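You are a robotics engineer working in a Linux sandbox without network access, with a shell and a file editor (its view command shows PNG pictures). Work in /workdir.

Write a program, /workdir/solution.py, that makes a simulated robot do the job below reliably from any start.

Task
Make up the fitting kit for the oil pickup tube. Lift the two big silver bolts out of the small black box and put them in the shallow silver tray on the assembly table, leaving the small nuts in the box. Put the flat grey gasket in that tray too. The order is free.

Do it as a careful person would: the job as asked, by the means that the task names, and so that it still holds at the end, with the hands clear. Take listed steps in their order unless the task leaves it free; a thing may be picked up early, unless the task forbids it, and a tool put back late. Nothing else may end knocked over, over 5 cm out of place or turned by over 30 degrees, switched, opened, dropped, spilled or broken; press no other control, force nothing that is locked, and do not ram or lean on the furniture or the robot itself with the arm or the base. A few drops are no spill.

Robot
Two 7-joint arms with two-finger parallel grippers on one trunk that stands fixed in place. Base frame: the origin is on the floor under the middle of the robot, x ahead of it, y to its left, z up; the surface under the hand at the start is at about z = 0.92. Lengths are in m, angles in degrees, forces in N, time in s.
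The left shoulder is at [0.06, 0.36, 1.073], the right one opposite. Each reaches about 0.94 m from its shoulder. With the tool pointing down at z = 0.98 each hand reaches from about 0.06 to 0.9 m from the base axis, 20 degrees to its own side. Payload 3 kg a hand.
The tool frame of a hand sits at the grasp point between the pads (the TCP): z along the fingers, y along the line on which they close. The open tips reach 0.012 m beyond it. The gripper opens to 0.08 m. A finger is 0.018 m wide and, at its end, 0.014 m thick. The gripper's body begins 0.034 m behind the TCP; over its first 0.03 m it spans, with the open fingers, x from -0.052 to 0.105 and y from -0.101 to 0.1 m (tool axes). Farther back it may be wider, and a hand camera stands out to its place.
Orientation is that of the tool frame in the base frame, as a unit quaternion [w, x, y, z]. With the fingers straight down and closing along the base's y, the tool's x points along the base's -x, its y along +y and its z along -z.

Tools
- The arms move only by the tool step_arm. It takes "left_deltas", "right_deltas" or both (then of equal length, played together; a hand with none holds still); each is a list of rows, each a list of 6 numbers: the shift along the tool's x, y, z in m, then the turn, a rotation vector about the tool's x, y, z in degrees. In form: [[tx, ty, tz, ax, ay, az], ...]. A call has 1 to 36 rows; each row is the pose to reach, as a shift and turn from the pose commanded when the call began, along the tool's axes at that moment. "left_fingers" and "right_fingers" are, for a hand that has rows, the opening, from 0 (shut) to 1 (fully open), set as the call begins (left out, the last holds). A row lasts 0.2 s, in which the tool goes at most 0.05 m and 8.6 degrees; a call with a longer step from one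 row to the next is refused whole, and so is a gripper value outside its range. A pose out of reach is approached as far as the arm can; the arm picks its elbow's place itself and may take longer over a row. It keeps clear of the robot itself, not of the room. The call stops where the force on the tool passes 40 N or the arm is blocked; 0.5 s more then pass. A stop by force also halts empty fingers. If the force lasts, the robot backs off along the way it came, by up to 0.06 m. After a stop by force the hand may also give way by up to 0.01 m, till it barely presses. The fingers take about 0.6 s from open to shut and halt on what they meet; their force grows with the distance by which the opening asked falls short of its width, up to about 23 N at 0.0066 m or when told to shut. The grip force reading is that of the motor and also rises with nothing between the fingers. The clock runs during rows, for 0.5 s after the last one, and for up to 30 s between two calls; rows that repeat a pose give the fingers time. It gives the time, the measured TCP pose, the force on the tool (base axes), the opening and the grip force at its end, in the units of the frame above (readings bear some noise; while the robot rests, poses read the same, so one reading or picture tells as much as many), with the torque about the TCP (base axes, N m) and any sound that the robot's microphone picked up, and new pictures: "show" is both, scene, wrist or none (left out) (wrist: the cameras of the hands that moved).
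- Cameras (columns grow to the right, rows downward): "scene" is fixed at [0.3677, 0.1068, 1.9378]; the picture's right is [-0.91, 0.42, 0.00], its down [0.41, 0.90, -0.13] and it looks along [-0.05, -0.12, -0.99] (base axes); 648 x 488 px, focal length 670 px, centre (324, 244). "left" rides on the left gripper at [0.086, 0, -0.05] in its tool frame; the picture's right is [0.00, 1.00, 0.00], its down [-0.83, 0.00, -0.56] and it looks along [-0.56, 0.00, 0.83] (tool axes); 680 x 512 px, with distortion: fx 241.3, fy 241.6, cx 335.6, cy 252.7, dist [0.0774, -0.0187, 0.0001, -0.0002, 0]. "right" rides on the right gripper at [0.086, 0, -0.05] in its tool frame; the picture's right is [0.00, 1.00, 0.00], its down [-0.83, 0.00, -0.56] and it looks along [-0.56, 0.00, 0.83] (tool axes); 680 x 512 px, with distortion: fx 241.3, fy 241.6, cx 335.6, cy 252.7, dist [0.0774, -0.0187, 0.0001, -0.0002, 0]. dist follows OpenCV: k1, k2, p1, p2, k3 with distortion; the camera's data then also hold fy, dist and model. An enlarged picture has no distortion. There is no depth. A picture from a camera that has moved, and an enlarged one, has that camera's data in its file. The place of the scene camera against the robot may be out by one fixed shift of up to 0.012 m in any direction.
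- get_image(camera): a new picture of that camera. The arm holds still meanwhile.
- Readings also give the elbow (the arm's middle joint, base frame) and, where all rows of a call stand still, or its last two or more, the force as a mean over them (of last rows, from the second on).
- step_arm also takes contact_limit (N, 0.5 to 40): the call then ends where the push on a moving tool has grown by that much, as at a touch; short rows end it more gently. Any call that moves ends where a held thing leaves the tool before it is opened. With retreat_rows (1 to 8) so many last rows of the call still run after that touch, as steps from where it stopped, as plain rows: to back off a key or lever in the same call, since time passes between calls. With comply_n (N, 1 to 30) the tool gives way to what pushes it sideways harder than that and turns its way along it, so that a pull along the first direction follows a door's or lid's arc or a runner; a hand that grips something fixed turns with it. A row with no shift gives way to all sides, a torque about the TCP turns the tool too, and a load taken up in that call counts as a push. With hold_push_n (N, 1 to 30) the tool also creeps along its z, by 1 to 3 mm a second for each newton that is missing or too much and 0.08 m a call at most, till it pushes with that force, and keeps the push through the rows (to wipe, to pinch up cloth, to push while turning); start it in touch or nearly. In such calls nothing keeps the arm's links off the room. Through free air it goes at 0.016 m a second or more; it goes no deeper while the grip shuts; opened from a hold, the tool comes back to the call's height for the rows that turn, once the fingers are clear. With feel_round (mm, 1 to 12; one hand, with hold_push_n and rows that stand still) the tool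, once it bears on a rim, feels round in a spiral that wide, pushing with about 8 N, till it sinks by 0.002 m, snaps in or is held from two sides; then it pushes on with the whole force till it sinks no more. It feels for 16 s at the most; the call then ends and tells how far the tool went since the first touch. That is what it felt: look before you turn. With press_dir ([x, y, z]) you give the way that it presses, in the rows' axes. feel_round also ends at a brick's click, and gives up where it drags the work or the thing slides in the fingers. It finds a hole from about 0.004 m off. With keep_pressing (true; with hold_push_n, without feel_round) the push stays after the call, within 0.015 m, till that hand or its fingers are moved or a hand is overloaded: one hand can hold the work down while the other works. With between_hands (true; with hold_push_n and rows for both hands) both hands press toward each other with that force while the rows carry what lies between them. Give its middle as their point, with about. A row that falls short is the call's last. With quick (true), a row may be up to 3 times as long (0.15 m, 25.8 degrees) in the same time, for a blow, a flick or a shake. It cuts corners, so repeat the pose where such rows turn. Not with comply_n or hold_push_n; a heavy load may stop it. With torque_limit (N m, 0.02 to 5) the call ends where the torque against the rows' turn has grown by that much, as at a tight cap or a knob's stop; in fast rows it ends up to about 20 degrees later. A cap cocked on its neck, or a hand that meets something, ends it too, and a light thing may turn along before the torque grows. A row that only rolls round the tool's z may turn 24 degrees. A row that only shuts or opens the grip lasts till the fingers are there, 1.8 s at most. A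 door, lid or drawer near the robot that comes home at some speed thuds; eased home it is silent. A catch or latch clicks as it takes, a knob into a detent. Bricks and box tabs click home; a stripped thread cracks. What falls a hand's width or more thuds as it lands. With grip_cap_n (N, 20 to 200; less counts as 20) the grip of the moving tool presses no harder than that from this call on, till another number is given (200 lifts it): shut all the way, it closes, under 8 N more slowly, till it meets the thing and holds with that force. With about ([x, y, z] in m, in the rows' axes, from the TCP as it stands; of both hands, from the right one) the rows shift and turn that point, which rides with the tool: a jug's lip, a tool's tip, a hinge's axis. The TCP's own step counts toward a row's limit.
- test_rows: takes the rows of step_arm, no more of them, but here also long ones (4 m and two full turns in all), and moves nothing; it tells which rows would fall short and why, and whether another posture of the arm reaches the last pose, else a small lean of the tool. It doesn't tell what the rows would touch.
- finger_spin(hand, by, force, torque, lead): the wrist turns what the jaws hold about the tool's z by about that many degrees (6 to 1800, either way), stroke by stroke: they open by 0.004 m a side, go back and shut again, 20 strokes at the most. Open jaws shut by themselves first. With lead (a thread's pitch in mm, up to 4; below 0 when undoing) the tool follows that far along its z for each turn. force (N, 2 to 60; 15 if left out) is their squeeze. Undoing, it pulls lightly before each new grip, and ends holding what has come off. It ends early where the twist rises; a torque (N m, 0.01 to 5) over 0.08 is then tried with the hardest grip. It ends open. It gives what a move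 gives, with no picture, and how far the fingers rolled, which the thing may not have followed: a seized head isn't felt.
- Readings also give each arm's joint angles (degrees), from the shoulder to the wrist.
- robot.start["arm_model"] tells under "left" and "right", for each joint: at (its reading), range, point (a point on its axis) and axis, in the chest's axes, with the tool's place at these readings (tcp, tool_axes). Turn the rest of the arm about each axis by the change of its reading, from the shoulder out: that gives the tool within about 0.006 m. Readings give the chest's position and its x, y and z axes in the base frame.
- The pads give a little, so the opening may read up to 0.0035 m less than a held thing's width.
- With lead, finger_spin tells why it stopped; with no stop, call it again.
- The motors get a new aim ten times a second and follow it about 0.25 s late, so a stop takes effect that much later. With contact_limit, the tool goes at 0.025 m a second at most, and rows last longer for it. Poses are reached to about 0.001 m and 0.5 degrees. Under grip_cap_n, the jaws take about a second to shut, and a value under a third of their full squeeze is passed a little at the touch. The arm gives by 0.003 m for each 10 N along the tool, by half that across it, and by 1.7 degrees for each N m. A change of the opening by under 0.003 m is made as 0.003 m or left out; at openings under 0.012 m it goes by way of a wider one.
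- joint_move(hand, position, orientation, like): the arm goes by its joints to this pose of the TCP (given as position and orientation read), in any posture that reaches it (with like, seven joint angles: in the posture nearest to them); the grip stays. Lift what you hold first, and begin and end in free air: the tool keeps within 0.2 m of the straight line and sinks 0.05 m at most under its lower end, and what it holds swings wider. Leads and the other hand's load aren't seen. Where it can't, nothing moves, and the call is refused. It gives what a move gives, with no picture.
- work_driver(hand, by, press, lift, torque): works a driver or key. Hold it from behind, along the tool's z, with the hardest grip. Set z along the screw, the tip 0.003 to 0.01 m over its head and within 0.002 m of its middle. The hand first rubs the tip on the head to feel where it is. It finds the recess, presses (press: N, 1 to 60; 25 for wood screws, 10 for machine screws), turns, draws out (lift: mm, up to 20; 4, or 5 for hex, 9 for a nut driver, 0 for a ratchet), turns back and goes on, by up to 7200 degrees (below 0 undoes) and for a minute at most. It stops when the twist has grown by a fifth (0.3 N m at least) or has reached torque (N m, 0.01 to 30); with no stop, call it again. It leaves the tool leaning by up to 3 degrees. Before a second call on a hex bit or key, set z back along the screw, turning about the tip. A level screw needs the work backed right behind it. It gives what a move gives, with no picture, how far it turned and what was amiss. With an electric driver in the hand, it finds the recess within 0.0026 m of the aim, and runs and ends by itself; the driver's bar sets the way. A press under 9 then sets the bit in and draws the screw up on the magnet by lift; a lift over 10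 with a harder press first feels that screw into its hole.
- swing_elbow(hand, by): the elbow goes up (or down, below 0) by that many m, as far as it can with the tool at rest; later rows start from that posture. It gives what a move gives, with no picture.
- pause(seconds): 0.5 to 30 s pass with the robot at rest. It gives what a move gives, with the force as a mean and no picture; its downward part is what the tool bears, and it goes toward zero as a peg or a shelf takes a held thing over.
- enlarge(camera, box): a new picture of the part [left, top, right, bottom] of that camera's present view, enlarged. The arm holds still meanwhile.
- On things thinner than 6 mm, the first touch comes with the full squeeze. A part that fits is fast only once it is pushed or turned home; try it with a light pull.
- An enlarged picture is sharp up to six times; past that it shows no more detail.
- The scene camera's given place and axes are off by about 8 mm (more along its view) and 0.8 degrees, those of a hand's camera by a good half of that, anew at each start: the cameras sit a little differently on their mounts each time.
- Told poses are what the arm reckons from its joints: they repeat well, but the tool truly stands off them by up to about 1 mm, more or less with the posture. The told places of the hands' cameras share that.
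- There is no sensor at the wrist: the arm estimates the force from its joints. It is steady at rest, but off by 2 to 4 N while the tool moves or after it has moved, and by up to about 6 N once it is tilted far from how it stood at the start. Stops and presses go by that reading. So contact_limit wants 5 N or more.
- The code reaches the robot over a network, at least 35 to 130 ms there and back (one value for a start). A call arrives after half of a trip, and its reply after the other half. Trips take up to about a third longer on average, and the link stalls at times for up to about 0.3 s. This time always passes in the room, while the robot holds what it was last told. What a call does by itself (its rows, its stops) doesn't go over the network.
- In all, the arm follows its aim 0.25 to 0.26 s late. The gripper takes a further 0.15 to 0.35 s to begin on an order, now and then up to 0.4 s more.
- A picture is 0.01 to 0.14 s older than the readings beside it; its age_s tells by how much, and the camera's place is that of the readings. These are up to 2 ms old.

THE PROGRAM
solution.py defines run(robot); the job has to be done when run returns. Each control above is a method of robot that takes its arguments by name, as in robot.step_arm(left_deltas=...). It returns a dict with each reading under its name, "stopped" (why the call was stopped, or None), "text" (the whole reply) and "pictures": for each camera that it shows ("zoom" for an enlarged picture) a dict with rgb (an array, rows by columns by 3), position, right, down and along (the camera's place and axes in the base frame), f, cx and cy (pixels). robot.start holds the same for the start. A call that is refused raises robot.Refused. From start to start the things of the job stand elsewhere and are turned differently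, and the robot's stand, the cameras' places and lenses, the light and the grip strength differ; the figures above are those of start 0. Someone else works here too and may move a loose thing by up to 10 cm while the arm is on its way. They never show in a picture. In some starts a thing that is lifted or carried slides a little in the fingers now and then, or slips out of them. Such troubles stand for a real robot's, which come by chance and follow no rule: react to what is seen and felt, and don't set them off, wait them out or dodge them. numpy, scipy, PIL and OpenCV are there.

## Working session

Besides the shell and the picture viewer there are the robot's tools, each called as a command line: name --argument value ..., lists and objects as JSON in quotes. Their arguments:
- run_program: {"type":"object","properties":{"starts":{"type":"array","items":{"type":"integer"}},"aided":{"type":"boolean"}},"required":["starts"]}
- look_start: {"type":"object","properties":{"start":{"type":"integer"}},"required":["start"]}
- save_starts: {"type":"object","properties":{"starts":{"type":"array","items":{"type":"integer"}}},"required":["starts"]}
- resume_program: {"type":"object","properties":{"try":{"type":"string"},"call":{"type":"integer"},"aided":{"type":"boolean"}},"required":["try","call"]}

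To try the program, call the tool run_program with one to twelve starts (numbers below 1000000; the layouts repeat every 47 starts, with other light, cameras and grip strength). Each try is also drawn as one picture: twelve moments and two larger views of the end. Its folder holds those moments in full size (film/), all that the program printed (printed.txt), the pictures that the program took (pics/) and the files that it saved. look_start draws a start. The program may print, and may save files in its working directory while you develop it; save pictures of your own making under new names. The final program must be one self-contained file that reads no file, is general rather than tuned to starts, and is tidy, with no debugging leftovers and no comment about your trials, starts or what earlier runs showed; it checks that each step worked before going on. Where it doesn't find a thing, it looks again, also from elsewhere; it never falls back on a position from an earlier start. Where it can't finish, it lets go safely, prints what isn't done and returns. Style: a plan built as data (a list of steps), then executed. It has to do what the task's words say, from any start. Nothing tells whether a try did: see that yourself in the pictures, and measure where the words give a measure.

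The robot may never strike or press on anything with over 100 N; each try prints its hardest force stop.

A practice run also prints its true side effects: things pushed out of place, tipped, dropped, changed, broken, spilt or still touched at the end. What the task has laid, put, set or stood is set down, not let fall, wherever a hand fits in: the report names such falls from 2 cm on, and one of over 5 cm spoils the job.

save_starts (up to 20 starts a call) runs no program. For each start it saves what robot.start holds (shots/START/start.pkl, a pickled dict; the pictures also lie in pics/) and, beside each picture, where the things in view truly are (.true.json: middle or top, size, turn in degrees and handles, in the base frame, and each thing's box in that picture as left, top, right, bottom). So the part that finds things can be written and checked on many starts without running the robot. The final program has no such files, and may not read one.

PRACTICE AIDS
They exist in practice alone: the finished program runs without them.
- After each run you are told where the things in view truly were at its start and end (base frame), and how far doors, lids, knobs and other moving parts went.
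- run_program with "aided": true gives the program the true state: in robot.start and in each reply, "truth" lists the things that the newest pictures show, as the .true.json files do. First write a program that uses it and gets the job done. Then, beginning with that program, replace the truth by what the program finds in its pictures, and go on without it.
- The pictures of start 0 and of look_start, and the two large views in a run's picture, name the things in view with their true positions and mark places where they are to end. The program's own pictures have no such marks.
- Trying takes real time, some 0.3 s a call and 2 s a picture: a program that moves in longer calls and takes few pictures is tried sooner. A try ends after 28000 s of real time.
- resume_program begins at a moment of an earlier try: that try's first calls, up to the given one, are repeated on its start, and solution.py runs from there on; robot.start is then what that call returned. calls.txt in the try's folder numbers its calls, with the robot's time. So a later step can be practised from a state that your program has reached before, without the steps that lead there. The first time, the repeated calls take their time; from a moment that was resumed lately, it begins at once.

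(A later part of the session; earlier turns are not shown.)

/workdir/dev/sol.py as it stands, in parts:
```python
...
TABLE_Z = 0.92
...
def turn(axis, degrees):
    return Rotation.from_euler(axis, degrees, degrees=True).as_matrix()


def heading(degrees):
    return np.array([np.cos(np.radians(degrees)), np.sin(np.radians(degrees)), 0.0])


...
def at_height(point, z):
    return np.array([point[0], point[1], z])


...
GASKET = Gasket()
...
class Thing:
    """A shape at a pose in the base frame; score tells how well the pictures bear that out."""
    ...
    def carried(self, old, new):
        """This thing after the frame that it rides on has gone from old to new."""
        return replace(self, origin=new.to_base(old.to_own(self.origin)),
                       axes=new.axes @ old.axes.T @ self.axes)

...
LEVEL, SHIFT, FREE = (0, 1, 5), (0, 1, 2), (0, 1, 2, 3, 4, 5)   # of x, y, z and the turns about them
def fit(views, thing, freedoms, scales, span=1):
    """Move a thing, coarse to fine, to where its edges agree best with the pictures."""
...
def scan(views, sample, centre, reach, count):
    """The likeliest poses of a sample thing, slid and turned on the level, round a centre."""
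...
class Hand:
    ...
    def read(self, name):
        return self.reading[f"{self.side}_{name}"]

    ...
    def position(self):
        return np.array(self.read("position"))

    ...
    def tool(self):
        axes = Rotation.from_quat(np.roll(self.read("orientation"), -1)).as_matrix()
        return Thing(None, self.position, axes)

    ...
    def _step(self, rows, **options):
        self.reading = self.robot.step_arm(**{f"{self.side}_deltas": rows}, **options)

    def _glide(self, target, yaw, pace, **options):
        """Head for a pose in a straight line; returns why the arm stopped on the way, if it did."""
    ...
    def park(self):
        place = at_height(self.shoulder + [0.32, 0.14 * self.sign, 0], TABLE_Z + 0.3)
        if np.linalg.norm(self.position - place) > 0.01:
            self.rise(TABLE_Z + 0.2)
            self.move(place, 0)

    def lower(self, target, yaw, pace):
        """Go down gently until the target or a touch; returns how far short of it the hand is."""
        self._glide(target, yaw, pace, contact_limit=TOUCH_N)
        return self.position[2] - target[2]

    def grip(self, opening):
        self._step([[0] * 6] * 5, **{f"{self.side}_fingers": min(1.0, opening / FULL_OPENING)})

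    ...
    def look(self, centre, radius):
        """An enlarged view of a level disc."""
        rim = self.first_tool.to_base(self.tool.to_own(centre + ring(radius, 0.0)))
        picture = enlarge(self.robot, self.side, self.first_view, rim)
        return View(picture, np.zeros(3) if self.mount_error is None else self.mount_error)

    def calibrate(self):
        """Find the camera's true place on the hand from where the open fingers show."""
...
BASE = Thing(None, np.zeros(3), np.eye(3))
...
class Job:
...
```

```bash
cd /workdir; cat > dev/exp.py <<'E'
import sol
from sol import *
class Ex:
    def __init__(s,robot):
        s.f=open('log.txt','w');s.robot=robot
        s.job=Job(robot);s.h=h=s.job.hand;h.calibrate();s.job.hands[1].park()
        g=[t for t in robot.start['truth'] if t['name']=='flange gasket'][0]
        s.th=Thing(GASKET,at_height(g['centre'],TABLE_Z),turn('z',g['yaw']))
    def log(s,*a,**k): print(*a,file=s.f,flush=True,**k)
    def st(s):
        h=s.h;return f"[z{(h.position[2]-.93)*1000:.1f} Fz{h.read('ft_force')[2]} w{h.read('grip_width')*1000:.1f} f{h.read('finger_force')}{' STOP' if h.reading['stopped'] else ''}]"
    def relook(s):
        h=s.h;th=s.th
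        h._glide(at_height(th.origin,1.0),(th.yaw+70)%180-70,0.04)
        s.th=scan([h.look(th.origin,0.09)],Thing(GASKET,at_height(th.origin,TABLE_Z),np.eye(3)),th.origin,0.06,3)[0]
        return s.th.origin.copy(),(s.th.yaw+70)%180-70
    def rel(s,d,n=1,rot=(0,0,0),**k):
        s.h._step([[*(np.array(d)@s.h.tool.axes*i/n),*(np.array(rot)*i/n)] for i in range(1,n+1)],**k)
    def inhand(s,guess,rad=0.06):
        h=s.h;v=h.look(h.position,rad);t=fit([v],guess,FREE,[0.002,0.001,0.0005,0.0002,0.0001]);t=t.carried(h.tool,BASE)
        return f"pose {np.round(t.origin*1000,1)} {np.round(np.degrees(t.axes[:2,2]),1)} {t.score:.2f}"
E
cat > solution.py <<'E'
import sys; sys.path.insert(0,'/workdir/dev')
from exp import *
def run(robot):
    e=Ex(robot);h=e.h
    trials=[(0,0,0.001,[39.5,36.2]),(0,0,0.001,[40,36.8]),(0,0,0.001,[39,35]),(0,0,0.001,[39.5,36.2,33]),(0,0,0.006,[39.5,36.2]),(0,0,0.006,[39.5,36.2,33]),(0.012,0,0.001,[39.5,36.2]),(0.02,0,0.001,[39.5,36.2]),(0,0,0.001,'cap')]
    for dx,dyaw,push,asks in trials:
      e.log('==',dx,dyaw,push,asks)
      p,yaw=e.relook();p=p+heading(yaw)*dx;yaw+=dyaw
      for rep in range(3):
        h._glide(at_height(p,0.939),yaw,0.02,right_fingers=0.05/0.08)
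        h.lower(at_height(p,0.928),yaw,0.002);e.log('t%.1f'%((h.position[2]-.93)*1000),end=' ')
        if push: e.rel([0,0,-push],2)
        if asks=='cap': h._step([[0]*6]*8,right_fingers=0,grip_cap_n=20);e.log(e.st(),end='')
        else:
          for a in asks: h.grip(a/1000);e.log(e.st(),end='')
        e.rel([0,0,push+0.004],5);e.log(' lift',e.st(),end='')
        if h.read('finger_force')>1: e.rel([0,0,0.001],10);e.log(' hold',e.st(),end='')
        e.log('')
        h.grip(0.05)
E
```

```text
(no output)
```

run_program --starts '[3]' --aided true

```text
start 3: the program ran to its end; ended at 313 s after 215 calls; force stops 8, the hardest at 40 N; side effects: none; picture: runs/008_start3/film.png
truly, at the start (base frame, m): flange bolt middle [0.415, -0.03, 0.947], turned -90.0 degrees; parts tray middle [0.538, 0.204, 0.935], turned -34.0 degrees; flange bolt middle [0.365, 0.03, 0.947], turned -90.0 degrees; flange gasket middle [0.586, -0.103, 0.921], turned -10.0 degrees; nut middle [0.355, -0.035, 0.928], turned -90.0 degrees; nut middle [0.425, 0.035, 0.928], turned -90.0 degrees; nut middle [0.39, 0.0, 0.928], turned -90.0 degrees; parts tray middle [0.39, 0.0, 0.947], turned -90.0 degrees; empty plastic bag middle [0.706, 0.012, 0.925], its own corners [[0.661, 0.058, 0.938], [0.637, 0.03, 0.923], [0.746, -0.044, 0.92], [0.775, -0.006, 0.922]], 71% lying open; sponge middle [0.585, 0.5, 0.936]; oil pickup tube middle [0.845, -0.073, 0.938], turned -90.0 degrees; seal bag middle [0.731, 0.094, 0.923], turned -90.0 degrees; dead blow mallet middle [0.784, 0.433, 0.951], turned -89.0 degrees
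truly, at the end (base frame, m): flange bolt middle [0.415, -0.03, 0.947], turned -90.0 degrees; parts tray middle [0.538, 0.204, 0.935], turned -34.0 degrees; flange bolt middle [0.365, 0.03, 0.947], turned -90.0 degrees; flange gasket middle [0.584, -0.111, 0.921], turned -11.0 degrees; nut middle [0.355, -0.035, 0.928], turned -90.0 degrees; nut middle [0.425, 0.035, 0.928], turned -90.0 degrees; nut middle [0.39, 0.0, 0.928], turned -90.0 degrees; empty plastic bag middle [0.706, 0.012, 0.925], its own corners [[0.661, 0.058, 0.938], [0.637, 0.03, 0.923], [0.746, -0.044, 0.92], [0.775, -0.006, 0.922]], 71% lying open; parts tray middle [0.39, 0.0, 0.947], turned -90.0 degrees; seal bag middle [0.731, 0.094, 0.923], turned -90.0 degrees; oil pickup tube middle [0.845, -0.073, 0.938], turned -90.0 degrees; long flange bolt middle [0.929, -0.133, 0.945], turned -67.0 degrees; long flange bolt middle [0.93, -0.117, 0.945], turned -81.0 degrees; long flange bolt middle [0.928, -0.149, 0.945], turned -56.0 degrees; sponge middle [0.585, 0.5, 0.936]; fuel injector middle [0.575, 0.73, 0.995], turned -90.0 degrees
```

```bash
cd /workdir/runs; cat 008_start3/log.txt
```

```text
== 0 0 0.001 [39.5, 36.2]
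t3.4 [z3.4 Fz4.3 w39.0 f0.1][z3.4 Fz4.3 w37.4 f3.7] lift [z6.9 Fz0.1 w36.0 f0.0 STOP]
t3.1 [z3.1 Fz4.2 w39.1 f0.1][z3.1 Fz4.2 w37.4 f3.7] lift [z7.7 Fz-0.3 w37.4 f3.8] hold [z8.6 Fz-0.8 w37.4 f3.5]
t3.3 [z3.3 Fz3.8 w39.4 f0.1][z3.3 Fz3.8 w37.4 f2.9] lift [z6.5 Fz-0.4 w36.4 f0.0 STOP]
== 0 0 0.001 [40, 36.8]
t3.2 [z3.2 Fz3.2 w40.4 f0.0][z4.7 Fz3.9 w27.1 f0.0 STOP] lift [z8.7 Fz-0.2 w37.2 f0.1]
t3.3 [z3.4 Fz4.1 w40.0 f0.0][z3.4 Fz4.1 w37.6 f1.6] lift [z7.2 Fz0.6 w36.4 f0.1]
t3.7 [z3.2 Fz5.2 w40.9 f1.0][z3.3 Fz5.2 w37.6 f2.2] lift [z7.4 Fz0.3 w36.9 f0.1]
== 0 0 0.001 [39, 35]
t3.4 [z3.3 Fz3.6 w38.9 f0.0][z3.3 Fz3.8 w37.2 f7.3] lift [z6.8 Fz-0.5 w34.9 f0.0 STOP]
t3.1 [z3.1 Fz3.7 w38.9 f0.2][z3.1 Fz3.6 w37.2 f7.1] lift [z6.2 Fz-0.9 w34.8 f0.1 STOP]
t3.4 [z3.4 Fz2.8 w38.9 f0.0][z3.4 Fz2.8 w37.2 f7.1] lift [z6.3 Fz-1.2 w34.8 f0.1 STOP]
== 0 0 0.001 [39.5, 36.2, 33]
t3.2 [z3.2 Fz2.7 w39.8 f0.1][z3.2 Fz2.1 w37.4 f3.7][z3.2 Fz2.1 w36.9 f13.3] lift [z5.1 Fz-1.3 w32.4 f0.0 STOP]
t3.3 [z3.3 Fz3.7 w39.3 f0.0][z3.3 Fz3.9 w37.4 f2.7][z3.3 Fz3.7 w36.9 f12.9] lift [z5.6 Fz-0.7 w32.4 f0.0 STOP]
t3.3 [z3.3 Fz1.5 w47.4 f0.0 STOP][z3.4 Fz1.1 w37.4 f3.5][z3.9 Fz2.3 w36.7 f12.6] lift [z6.4 Fz0.9 w32.4 f0.0 STOP]
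== 0 0 0.006 [39.5, 36.2]
t3.4 [z3.4 Fz12.8 w39.4 f0.1][z3.4 Fz12.2 w37.6 f2.8] lift [z7.0 Fz-0.2 w36.4 f0.0 STOP]
t3.2 [z3.3 Fz12.2 w39.6 f0.2][z3.3 Fz11.9 w37.4 f3.1] lift [z7.0 Fz-0.5 w36.2 f0.1 STOP]
t3.3 [z3.4 Fz12.0 w39.1 f0.1][z3.4 Fz0.8 w37.4 f3.5 STOP] lift [z13.6 Fz-2.3 w36.2 f0.1]
== 0 0 0.006 [39.5, 36.2, 33]
t3.3 [z3.4 Fz-0.5 w39.1 f0.0 STOP][z3.5 Fz0.0 w37.4 f3.4][z4.1 Fz1.2 w36.7 f12.5] lift [z8.0 Fz-1.4 w32.4 f0.1 STOP]
t3.5 [z3.5 Fz12.3 w39.3 f0.1][z3.5 Fz0.6 w37.5 f3.5 STOP][z3.9 Fz1.8 w36.7 f12.1] lift [z8.0 Fz-1.1 w32.4 f0.1 STOP]
t3.5 [z3.3 Fz0.9 w39.0 f0.0 STOP][z3.5 Fz0.5 w37.4 f3.8][z3.9 Fz1.6 w36.7 f13.2] lift [z7.8 Fz-1.0 w32.4 f0.0 STOP]
== 0.012 0 0.001 [39.5, 36.2]
t3.4 [z3.4 Fz2.5 w39.3 f0.1][z3.4 Fz2.5 w37.4 f3.3] lift [z6.3 Fz-1.3 w36.3 f0.1 STOP]
t3.4 [z3.4 Fz3.2 w39.3 f0.0][z3.4 Fz3.5 w37.4 f3.3] lift [z7.1 Fz-1.4 w36.3 f0.1 STOP]
t3.3 [z3.6 Fz1.4 w44.2 f0.0 STOP][z3.7 Fz2.0 w37.4 f3.1] lift [z6.2 Fz0.1 w36.3 f0.0 STOP]
== 0.02 0 0.001 [39.5, 36.2]
t3.4 [z3.3 Fz3.8 w39.1 f0.1][z3.3 Fz3.7 w37.4 f3.7] lift [z7.0 Fz-1.3 w36.2 f0.0 STOP]
t3.4 [z3.4 Fz1.9 w46.0 f0.8 STOP][z3.5 Fz0.8 w37.4 f3.5] lift [z5.9 Fz-0.4 w36.2 f0.1 STOP]
t3.3 [z3.4 Fz0.7 w39.3 f0.4 STOP][z3.5 Fz0.4 w37.4 f3.3] lift [z6.9 Fz-0.8 w36.2 f0.0 STOP]
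== 0 0 0.001 cap
t3.4 [z3.4 Fz3.5 w36.7 f19.6] lift [z5.4 Fz0.0 w26.8 f0.0 STOP]
t3.4 [z3.4 Fz4.0 w36.7 f18.5] lift [z6.6 Fz0.1 w36.7 f18.3] hold [z7.7 Fz0.0 w36.7 f17.9]
t3.1 [z10.9 Fz16.1 w20.6 f17.4] lift [z13.9 Fz11.0 w16.9 f15.8] hold [z13.9 Fz10.6 w16.9 f16.1]
```

```bash
cd /workdir; ls; ls dev dev/src runs; cat dev/build.sh; cat dev/src/10_shapes.py
```

```text
dev
pics
runs
shots
solution.py
start0
dev:
__pycache__
build.sh
cal.py
cal1.npy
cal2.npy
cal3.npy
cal7.npy
devlog.py
exp.py
geo.py
lib.py
m.png
mont.py
ov.py
ov0.png
ov1.png
ov2.png
sol.py
src
t1.py
t2.py
vis.py

dev/src:
10_shapes.py
20_vision.py
30_hand.py
40_job.py

runs:
003_start0
004_start1
004_start2
004_start3
004_start7
005_start0
005_start5
006_start0
006_start3
007_start2
007_start3
008_start3
#!/bin/bash
# build.sh [final|dev|hook name]
cd /workdir/dev; cat src/[0-9]*.py > sol.py; cp sol.py ../solution.py
if [ "$1" != final ]; then
printf '\n\nimport sys; sys.path.insert(0,"/workdir/dev"); import devlog\n' >> ../solution.py
if [ "$1" = dev ]; then echo 'run = devlog.wrap(globals())' >> ../solution.py; else echo "import hooks; run = devlog.wrap(globals(), hooks.$1)" >> ../solution.py; fi
fi
python3 -c "import sol"
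"""Make up the oil pickup tube's fitting kit: the gasket and two bolts go into the tray.

Things are found by fitting edge models of them to the pictures. A hand's camera is first
calibrated on that hand's own fingers. Lengths are in m, angles in degrees.
"""
import itertools
from dataclasses import dataclass, replace

import cv2
import numpy as np
from scipy import fft, ndimage
from scipy.spatial import cKDTree
from scipy.spatial.transform import Rotation

TABLE_Z = 0.92
WALL = 0.004                  # walls and floors of the box and the tray
FLOOR_Z = TABLE_Z + WALL


# ---------------------------------------------------------------- geometry

def turn(axis, degrees):
    return Rotation.from_euler(axis, degrees, degrees=True).as_matrix()


def heading(degrees):
    return np.array([np.cos(np.radians(degrees)), np.sin(np.radians(degrees)), 0.0])


def bearing(vector):
    return float(np.degrees(np.arctan2(vector[1], vector[0])))


def at_height(point, z):
    return np.array([point[0], point[1], z])


def apart(a, b):
    """Level distance between two points."""
    return float(np.hypot(a[0] - b[0], a[1] - b[1]))


def trace(corners, spacing, closed=True):
    """Edge samples along a polyline, as rows of [point, unit tangent]."""
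    corners = np.asarray(corners, float)
    if closed:
        corners = np.vstack([corners, corners[:1]])
    run = np.r_[0, np.cumsum(np.linalg.norm(np.diff(corners, axis=0), axis=1))]
    marks = np.linspace(0, run[-1], max(2, int(run[-1] / spacing) + 1))
    points = np.stack([np.interp(marks, run, column) for column in corners.T], 1)
    steps = np.diff(points, axis=0)
    return np.hstack([points[:-1] + steps / 2, steps / np.linalg.norm(steps, axis=1)[:, None]])


def ring(radius, z, x=0.0, sides=24):
    angles = np.linspace(0, 2 * np.pi, sides, endpoint=False)
    return np.stack([x + radius * np.cos(angles), radius * np.sin(angles), np.full(sides, z)], 1)


def mirrored(quarter, z):
    """The anticlockwise outline that has this first quadrant and two axes of symmetry."""
    q = np.asarray(quarter, float)
    flat = np.vstack([q, (q * [-1, 1])[::-1], -q, (q * [1, -1])[::-1]])
    return np.c_[flat, np.full(len(flat), z)]


# ---------------------------------------------------------------- shapes
# edges(eye) gives the edges that are seen from eye, both in the shape's own frame. grain is the
# scale at which a shape is searched for, period the turn after which it looks the same.

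class Bin:
    """An open rectangular container; the origin is the middle of its underside."""
    grain, period, sure = 0.002, 180, 0.4
    rests = [(0.0, 0)]

    def __init__(self, name, length, width, height):
        self.name, self.height = name, height
        self.outer = np.array([length, width]) / 2
        self.inner = self.outer - WALL
        self.radius = float(np.hypot(*self.outer))
        self.rim = np.vstack([trace(mirrored([half], height), 0.003)
                              for half in (self.outer, self.inner)])
        self.inside = self._walls(self.inner, WALL)
        self.outside = self._walls(self.outer, 0.0)

    def _walls(self, half, z):
        foot = mirrored([half], z)
        posts = [trace([c, at_height(c, self.height)], 0.003, closed=False) for c in foot]
        return np.vstack([trace(foot, 0.003), *posts])

    def shows(self, points, eye):
        """Which of these points inside the bin are seen through its opening."""
        share = (self.height - points[:, 2:]) / (eye[2] - points[:, 2:])
        crossing = points[:, :2] + share * (eye[:2] - points[:, :2])
        return (np.abs(crossing) < self.inner).all(1)

    def edges(self, eye):
        flat = self.outside[:, :2]
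        facing = (np.abs(flat) > self.outer - 0.001) & (np.sign(flat) * eye[:2] > self.outer)
        return np.vstack([self.rim, self.inside[self.shows(self.inside[:, :3], eye)],
                          self.outside[facing.any(1)]])

    def bulk(self):
        return self.rim[:, :3]


class Gasket:
    """The flat two-hole gasket; the origin is the middle of its underside, x its long axis."""
    name, grain, period, sure = "gasket", 0.0014, 180, 0.5
    rests = [(0.0, 0)]
    radius, width, thickness = 0.0465, 0.038, 0.002

    def __init__(self):
        outline = [(46.5, 0.5), (46.2, 3.2), (44.5, 6.3), (42.6, 8.5), (39.3, 10.7), (31, 15.1),
                   (26.5, 17), (21, 18.4), (16, 19)]
        window = [(24, 6.5), (23.2, 9.6), (21, 11.8), (18, 12.5)]
        top = self.thickness
        holes = [mirrored(np.array(window) / 1000, top), ring(0.0048, top, 0.036),
                 ring(0.0048, top, -0.036)]
        self.top = np.vstack([trace(mirrored(np.array(outline) / 1000, top), 0.002),
                              *(trace(hole[::-1], 0.002) for hole in holes)])

    def edges(self, eye):
        edges = self.top.copy()
        sight = eye - edges[:, :3]
        edges[sight[:, 0] * edges[:, 4] > sight[:, 1] * edges[:, 3], 2] = 0.0
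        return edges

    def bulk(self):
        return self.top[:, :3]


class Bolt:
    """A flange bolt; the origin is on its axis near the middle, z runs from head to tip."""
    name, grain, period, sure = "bolt", 0.0008, 360, 0.42
    radius, shank, flange, head = 0.024, 0.006, 0.0117, 0.0088
    head_z, flange_z, tip_z = -0.024, -0.0135, 0.0215
    width = 2 * shank
    rests = [(-head_z, 0), (0.0095, 99)]

    def edges(self, eye):
        toward = heading(bearing(eye))
        side = np.cross([0, 0, 1], toward)
        spans = [(self.shank, self.flange_z, self.tip_z - 0.001)]
        slope = np.hypot(*eye[:2]) / max(eye[2] - self.flange_z, 1e-6)
        if slope > 2:
            spans.append((self.head, self.head_z, self.flange_z - 0.003))
        flanks = [trace([at_height(s * r * side, low), at_height(s * r * side, high)],
                        0.0012 / np.clip(slope, 0.05, 1), closed=False)
                  for r, low, high in spans for s in (-1, 1)]
        flange = trace(ring(self.flange, self.flange_z), 0.0012)
        behind = ((np.abs(flange[:, :3] @ side) < self.shank) & (flange[:, :3] @ toward < 0)
                  & (slope > 0.16))
        return np.vstack([*flanks, flange[~behind],
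                          trace(ring(self.shank - 0.0006, self.tip_z), 0.0012)])

    def bulk(self):
        shank = [ring(self.shank, z, sides=12) for z in np.linspace(self.flange_z, self.tip_z, 9)]
        return np.vstack([ring(self.head, self.head_z), ring(self.flange, self.flange_z), *shank])


class Fingers:
    """The edges of the two fingertips that a hand's camera sees, in the tool frame."""
    radius = 0.05

    def __init__(self, opening):
        lines = [[(9, 9.3, 9), (9, 9.3, -5.8)], [(9, 8.3, -5.8), (-9, 8.3, -5.8)]] * 2 + [
            [(9, 0, 9.4), (9, 14.2, 9.4), (9, 14.2, -5.8)], [(9, 15.6, -5.8), (9, 25.5, -21)],
            [(-9, 0, -5.8), (-9, 8.3, -5.8), (-10, 18, -21.7)], [(9, 0, -5.8), (9, 8.3, -5.8)]]
        self.seen = np.vstack([
            trace((np.array(line) / 1000 + [0, opening / 2, 0]) * [1, s, 1], 0.001, closed=False)
            for line in lines for s in (-1, 1)])

    def edges(self, eye):
        return self.seen


BOX = Bin("box", 0.13, 0.12, 0.055)
TRAY = Bin("tray", 0.16, 0.11, 0.03)
GASKET = Gasket()
BOLT = Bolt()


@dataclass
class Thing:
    """A shape at a pose in the base frame; score tells how well the pictures bear that out."""
    shape: object
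    origin: np.ndarray
    axes: np.ndarray
    score: float = 0.0

    @property
    def yaw(self):
        return bearing(self.axes[:, 0])

    @property
    def upright(self):
        return self.axes[2, 2] > 0.9

    @property
    def sure(self):
        return self.score > self.shape.sure

    def carried(self, old, new):
        """This thing after the frame that it rides on has gone from old to new."""
        return replace(self, origin=new.to_base(old.to_own(self.origin)),
                       axes=new.axes @ old.axes.T @ self.axes)

    def holds(self, points, slack=0.0):
        """Whether these points all lie within the walls of this bin."""
        return bool((np.abs(self.to_own(points)[..., :2]) < self.shape.inner + slack).all())

    def to_base(self, points):
        return np.asarray(points) @ self.axes.T + self.origin

    def to_own(self, points):
        return (np.asarray(points) - self.origin) @ self.axes

    def edges(self, eye):
        edges = self.shape.edges(self.to_own(eye))
        return self.to_base(edges[:, :3]), edges[:, 3:] @ self.axes.T

    def bulk(self):
        return self.to_base(self.shape.bulk())
```

```bash
cd /workdir; cat dev/src/20_vision.py dev/src/30_hand.py
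```

```text
# ---------------------------------------------------------------- vision

def edge_field(image, blur):
    """Edge strength (0 to 1) and doubled edge direction of every pixel, as a complex number."""
    smooth = cv2.GaussianBlur(image, (0, 0), blur)
    slope = (cv2.Scharr(smooth, -1, 0, 1) - 1j * cv2.Scharr(smooth, -1, 1, 0)) * (blur / 32)
    doubled = (slope * slope).mean(2)
    strength = np.sqrt(np.abs(doubled)).astype(np.float32) + 1e-6
    size = 2 * int(np.ceil(2 * blur)) + 1
    nearby = cv2.dilate(strength, np.ones((size, size), np.uint8))
    return (doubled / strength / (nearby + 0.01)).astype(np.complex64)


class View:
    """A picture together with its camera."""

    def __init__(self, picture, mount_error=(0, 0, 0)):
        self.axes = np.stack([picture[k] for k in ("right", "down", "along")], 1)
        self.eye = np.asarray(picture["position"]) + self.axes @ mount_error
        self.focal = np.array([picture["f"], picture.get("fy", picture["f"])])
        self.centre = np.array([picture["cx"], picture["cy"]])
        self.k1, self.k2 = picture.get("dist", (0, 0))[:2]
        self.image = np.log(np.asarray(picture["rgb"], np.float32) + 25)
        self.size = np.array(self.image.shape[1::-1])
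        self._fields = {}

    def project(self, points):
        local = (points - self.eye) @ self.axes
        flat = local[..., :2] / np.maximum(local[..., 2:], 1e-3)
        r2 = np.minimum((flat * flat).sum(-1, keepdims=True), 3.0)
        return flat * (1 + self.k1 * r2 + self.k2 * r2 * r2) * self.focal + self.centre

    def pixel_size(self, point):
        return max((point - self.eye) @ self.axes[:, 2], 0.03) / self.focal[0]

    def field(self, blur):
        level = int(np.clip(round(2 * np.log2(blur)), 0, 8))
        if level not in self._fields:
            self._fields[level] = edge_field(self.image, 2 ** (level / 2))
        return self._fields[level]

    def agreement(self, points, tangents, blur):
        """For each edge sample, from -1 to 1, how well the picture shows that edge there."""
        pixels = self.project(points)
        along = (self.project(points + 0.0005 * tangents) - pixels) @ [1, 1j]
        seen = ndimage.map_coordinates(self.field(blur), [pixels[..., 1], pixels[..., 0]], order=1)
        return (seen * np.exp(-2j * np.angle(along))).real

    def plan_field(self, corner, cells, grain, z):
        """The edge field of the picture laid out flat on a grid at height z."""
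        x, y = (corner[i] + (np.arange(2 * cells[i]) - 0.5) * grain / 2 for i in (0, 1))
        grid = np.stack([*np.meshgrid(x, y), np.full((len(y), len(x)), z)], -1)
        pixels = self.project(grid).astype(np.float32)
        blur = max(0.3, 0.25 * grain / self.pixel_size(grid.mean((0, 1))))
        flat = cv2.remap(cv2.GaussianBlur(self.image, (0, 0), blur), pixels, None,
                         cv2.INTER_LINEAR, borderMode=cv2.BORDER_REPLICATE)
        inside = ((pixels >= 0) & (pixels < self.size)).all(-1)[::2, ::2]
        flat = cv2.resize(flat, inside.shape[::-1], interpolation=cv2.INTER_AREA)
        return edge_field(flat, 0.9) * inside


LEVEL, SHIFT, FREE = (0, 1, 5), (0, 1, 2), (0, 1, 2, 3, 4, 5)   # of x, y, z and the turns about them


def fit(views, thing, freedoms, scales, span=1):
    """Move a thing, coarse to fine, to where its edges agree best with the pictures."""
    for scale in scales:
        moves = np.zeros(((2 * span + 1) ** len(freedoms), 6))
        moves[:, freedoms] = list(itertools.product(range(-span, span + 1), repeat=len(freedoms)))
        shifts = moves[:, :3] * scale
        turns = Rotation.from_rotvec(moves[:, 3:] * scale / thing.shape.radius).as_matrix()
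        for _ in range(8):
            scores = np.zeros(len(moves))
            for view in views:
                points, tangents = thing.edges(view.eye)
                moved = (points - thing.origin) @ turns.transpose(0, 2, 1)
                scores += view.agreement(moved + (thing.origin + shifts)[:, None],
                                         tangents @ turns.transpose(0, 2, 1),
                                         max(scale, 0.0004) / view.pixel_size(thing.origin)).mean(1)
            best = int(np.argmax(scores - 1e-4 * np.abs(moves).sum(1)))
            thing = replace(thing, origin=thing.origin + shifts[best], axes=turns[best] @ thing.axes,
                            score=scores[best] / len(views))
            if not moves[best].any():
                break
        span = 1
    return thing


def scan(views, sample, centre, reach, count):
    """The likeliest poses of a sample thing, slid and turned on the level, round a centre."""
    grain, radius = sample.shape.grain, sample.shape.radius
    reach = np.broadcast_to(reach, 2)
    cells = [fft.next_fast_len(int(2 * (r + radius) / grain)) for r in reach]
    corner = centre[:2] - np.array(cells) / 2 * grain
    points, tangents = sample.edges(sample.origin + [0, 0, 1])
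    level = np.abs(tangents[:, 2]) < 0.7
    heights = np.round(points[level, 2] / 0.004) * 0.004
    spots = (points[level] - sample.origin) @ [1, 1j, 0] / grain
    ways = np.exp(2j * np.angle(tangents[level] @ [1, 1j, 0]))
    layers = [(heights == z, fft.fft2(sum(
        view.plan_field(corner, cells, grain, points[level, 2][heights == z].mean())
        for view in views))) for z in np.unique(heights)]
    best = np.full(cells[::-1], -np.inf)
    best_yaw = np.zeros_like(best)
    period = 1 if sample.shape is BOLT and sample.upright else sample.shape.period
    for yaw in np.arange(0, period, np.degrees(3 * grain / radius)):
        spin = np.exp(1j * np.radians(yaw))
        spectrum = 0
        for chosen, layer in layers:
            kernel = np.zeros(best.shape, np.complex64)
            cell = np.round(spots[chosen] * spin)
            np.add.at(kernel, (cell.imag.astype(int), cell.real.astype(int)),
                      ways[chosen] * spin ** 2)
            spectrum = spectrum + layer * fft.fft2(kernel).conj()
        match = fft.ifft2(spectrum).real
        best_yaw[match > best] = yaw
        best = np.maximum(best, match)
    rows, columns = np.nonzero(best == ndimage.maximum_filter(best, 9))
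    places = corner + np.c_[columns, rows] * grain
    order = [i for i in np.argsort(-best[rows, columns])
             if (np.abs(places[i] - centre[:2]) <= reach).all()]
    guesses = [replace(sample, origin=at_height(places[i], sample.origin[2]),
                       axes=turn("z", best_yaw[rows[i], columns[i]]) @ sample.axes)
               for i in order[:count]]
    found = [fit(views, guess, LEVEL, [grain, grain / 2, grain / 4]) for guess in guesses]
    return sorted(found, key=lambda thing: -thing.score)


def mount_error(view, position, axes, opening):
    """How far a hand's camera sits from its told place, in its own axes, and the fit's score."""
    fingers = Thing(Fingers(opening), position, axes)
    fingers = fit([view], fingers, SHIFT, [0.0015, 0.0008, 0.0004, 0.0002], span=9)
    return (position - fingers.origin) @ view.axes, fingers.score


# ---------------------------------------------------------------- hands

TIP = 0.0122                  # how far the fingertips reach beyond the TCP
PALM = 0.034                  # how far behind the TCP the gripper's body begins
FULL_OPENING = 0.08
TRAVEL_Z = TABLE_Z + 0.11     # an empty hand clears the work from here up
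TOUCH_N = 7


class Setback(Exception):
    """Something didn't go as intended; the step may be tried again."""


def pointing_down(yaw):
    return turn("z", yaw) @ np.diag([-1.0, 1.0, -1.0])


def clearance(points, position, axes, opening):
    """The least gap between these points and a hand that has come straight down to a pose."""
    x, y, z = ((points - position) @ axes).T
    y = np.abs(y)
    thickness = np.interp(TIP - z, [0, 0.036], [0.0145, 0.0265])
    parts = [(np.abs(x) - 0.01, np.maximum(opening / 2 - y, y - opening / 2 - thickness), z - TIP),
             (np.abs(x) - 0.033, y - 0.102, z + PALM),
             (np.maximum(x - 0.106, -x - 0.053), y - 0.035, z + PALM)]
    gaps = np.array(parts)
    return float((np.linalg.norm(np.maximum(gaps, 0), axis=1) + np.minimum(gaps.max(1), 0)).min())


class Hand:
    """One arm, always with its fingers pointing down, and the camera that it carries."""

    def __init__(self, robot, side):
        self.robot, self.side, self.reading = robot, side, robot.start
        self.sign = 1 if side == "left" else -1
        self.shoulder = np.add(robot.start["chest position"],
                               robot.start["arm_model"][side]["point"][0])
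        self.first_view, self.first_tool = View(robot.start["pictures"][side]), self.tool
        self.mount_error = None
        self.load = None          # the held thing, in the tool frame

    def read(self, name):
        return self.reading[f"{self.side}_{name}"]

    @property
    def position(self):
        return np.array(self.read("position"))

    @property
    def tool(self):
        axes = Rotation.from_quat(np.roll(self.read("orientation"), -1)).as_matrix()
        return Thing(None, self.position, axes)

    @property
    def yaw(self):
        """The turn about the vertical, counted on past half a turn as the wrist has made it."""
        rough = bearing(self.position - self.shoulder) + self.sign * self.read("joint angles")[6]
        return rough + (bearing(-self.tool.axes[:, 0]) - rough + 180) % 360 - 180

    def spare_reach(self, point):
        """How much farther the arm could stretch with its TCP at this point."""
        wrist = apart(point, self.shoulder) - 0.088, point[2] + 0.207 - self.shoulder[2]
        return 0.708 - float(np.hypot(*wrist))

    def yaw_range(self, point):
        return bearing(point - self.shoulder) + np.sort(self.sign * np.array([-190, 100]))

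    def _step(self, rows, **options):
        self.reading = self.robot.step_arm(**{f"{self.side}_deltas": rows}, **options)

    def _glide(self, target, yaw, pace, **options):
        """Head for a pose in a straight line; returns why the arm stopped on the way, if it did."""
        for _ in range(6):
            tool, swing = self.tool, yaw - self.yaw
            way = target - tool.origin
            rows = int(np.ceil(max(np.linalg.norm(way) / pace, abs(swing) / 8, 1)))
            share = min(1, 36 / rows, 160 / max(abs(swing), 1))
            axes = pointing_down(yaw - swing * (1 - share))
            delta = np.r_[way @ tool.axes * share,
                          Rotation.from_matrix(tool.axes.T @ axes).as_rotvec(degrees=True)]
            rows = min(36, int(np.ceil(rows * share)))
            self._step(np.outer(np.arange(1, rows + 1) / rows, delta).tolist(), **options)
            if self.reading["stopped"] or share == 1:
                break
        return self.reading["stopped"]

    def move(self, target, yaw=None, pace=0.04):
        yaw = float(np.clip(self.yaw if yaw is None else yaw, *self.yaw_range(target) + [-3, 3]))
        for _ in range(2):
            stopped = self._glide(target, yaw, pace)
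            self.check_load()
            if stopped:
                raise Setback(f"the {self.side} hand {stopped}")
            if np.linalg.norm(self.position - target) < 0.004 and abs(self.yaw - yaw) < 3:
                return
        raise Setback(f"the {self.side} hand falls short of {np.round(target, 3)}")

    def rise(self, z):
        if self.position[2] < z - 0.005:
            self.move(at_height(self.position, z), pace=0.015)

    def travel(self, target, yaw=None):
        self.rise(TRAVEL_Z)
        if np.linalg.norm(self.position - target) > 0.004 or yaw is not None:
            self.move(target, yaw)

    def park(self):
        place = at_height(self.shoulder + [0.32, 0.14 * self.sign, 0], TABLE_Z + 0.3)
        if np.linalg.norm(self.position - place) > 0.01:
            self.rise(TABLE_Z + 0.2)
            self.move(place, 0)

    def lower(self, target, yaw, pace):
        """Go down gently until the target or a touch; returns how far short of it the hand is."""
        self._glide(target, yaw, pace, contact_limit=TOUCH_N)
        return self.position[2] - target[2]

    def grip(self, opening):
        self._step([[0] * 6] * 5, **{f"{self.side}_fingers": min(1.0, opening / FULL_OPENING)})

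    def check_load(self):
        if self.load is not None and (self.read("finger_force") < 2
                                      or self.read("grip_width") < 0.005):
            name, self.load = self.load.shape.name, None
            raise Setback(f"the {name} slipped out of the fingers")

    def look(self, centre, radius):
        """An enlarged view of a level disc."""
        rim = self.first_tool.to_base(self.tool.to_own(centre + ring(radius, 0.0)))
        picture = enlarge(self.robot, self.side, self.first_view, rim)
        return View(picture, np.zeros(3) if self.mount_error is None else self.mount_error)

    def calibrate(self):
        """Find the camera's true place on the hand from where the open fingers show."""
        if self.read("grip_width") < FULL_OPENING - 0.005:
            self.grip(FULL_OPENING)
        for _ in range(4):
            tool = self.tool
            error, score = mount_error(self.look(tool.origin, 0.065), tool.origin, tool.axes,
                                       self.read("grip_width"))
            if score > 0.45:
                self.mount_error = error
                return
            self.move(self.position, self.yaw - 40 * self.sign)
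        raise Setback(f"the {self.side} camera doesn't show the fingers clearly")


def enlarge(robot, camera, view, points):
    """A new picture of the part of a camera's view that has these points in it."""
    pixels = view.project(points)
    low = np.clip(pixels.min(0), 0, view.size - 40)
    high = np.clip(pixels.max(0), low + 40, view.size)
    return robot.enlarge(camera=camera, box=[int(v) for v in (*low, *high)])["pictures"]["zoom"]
```

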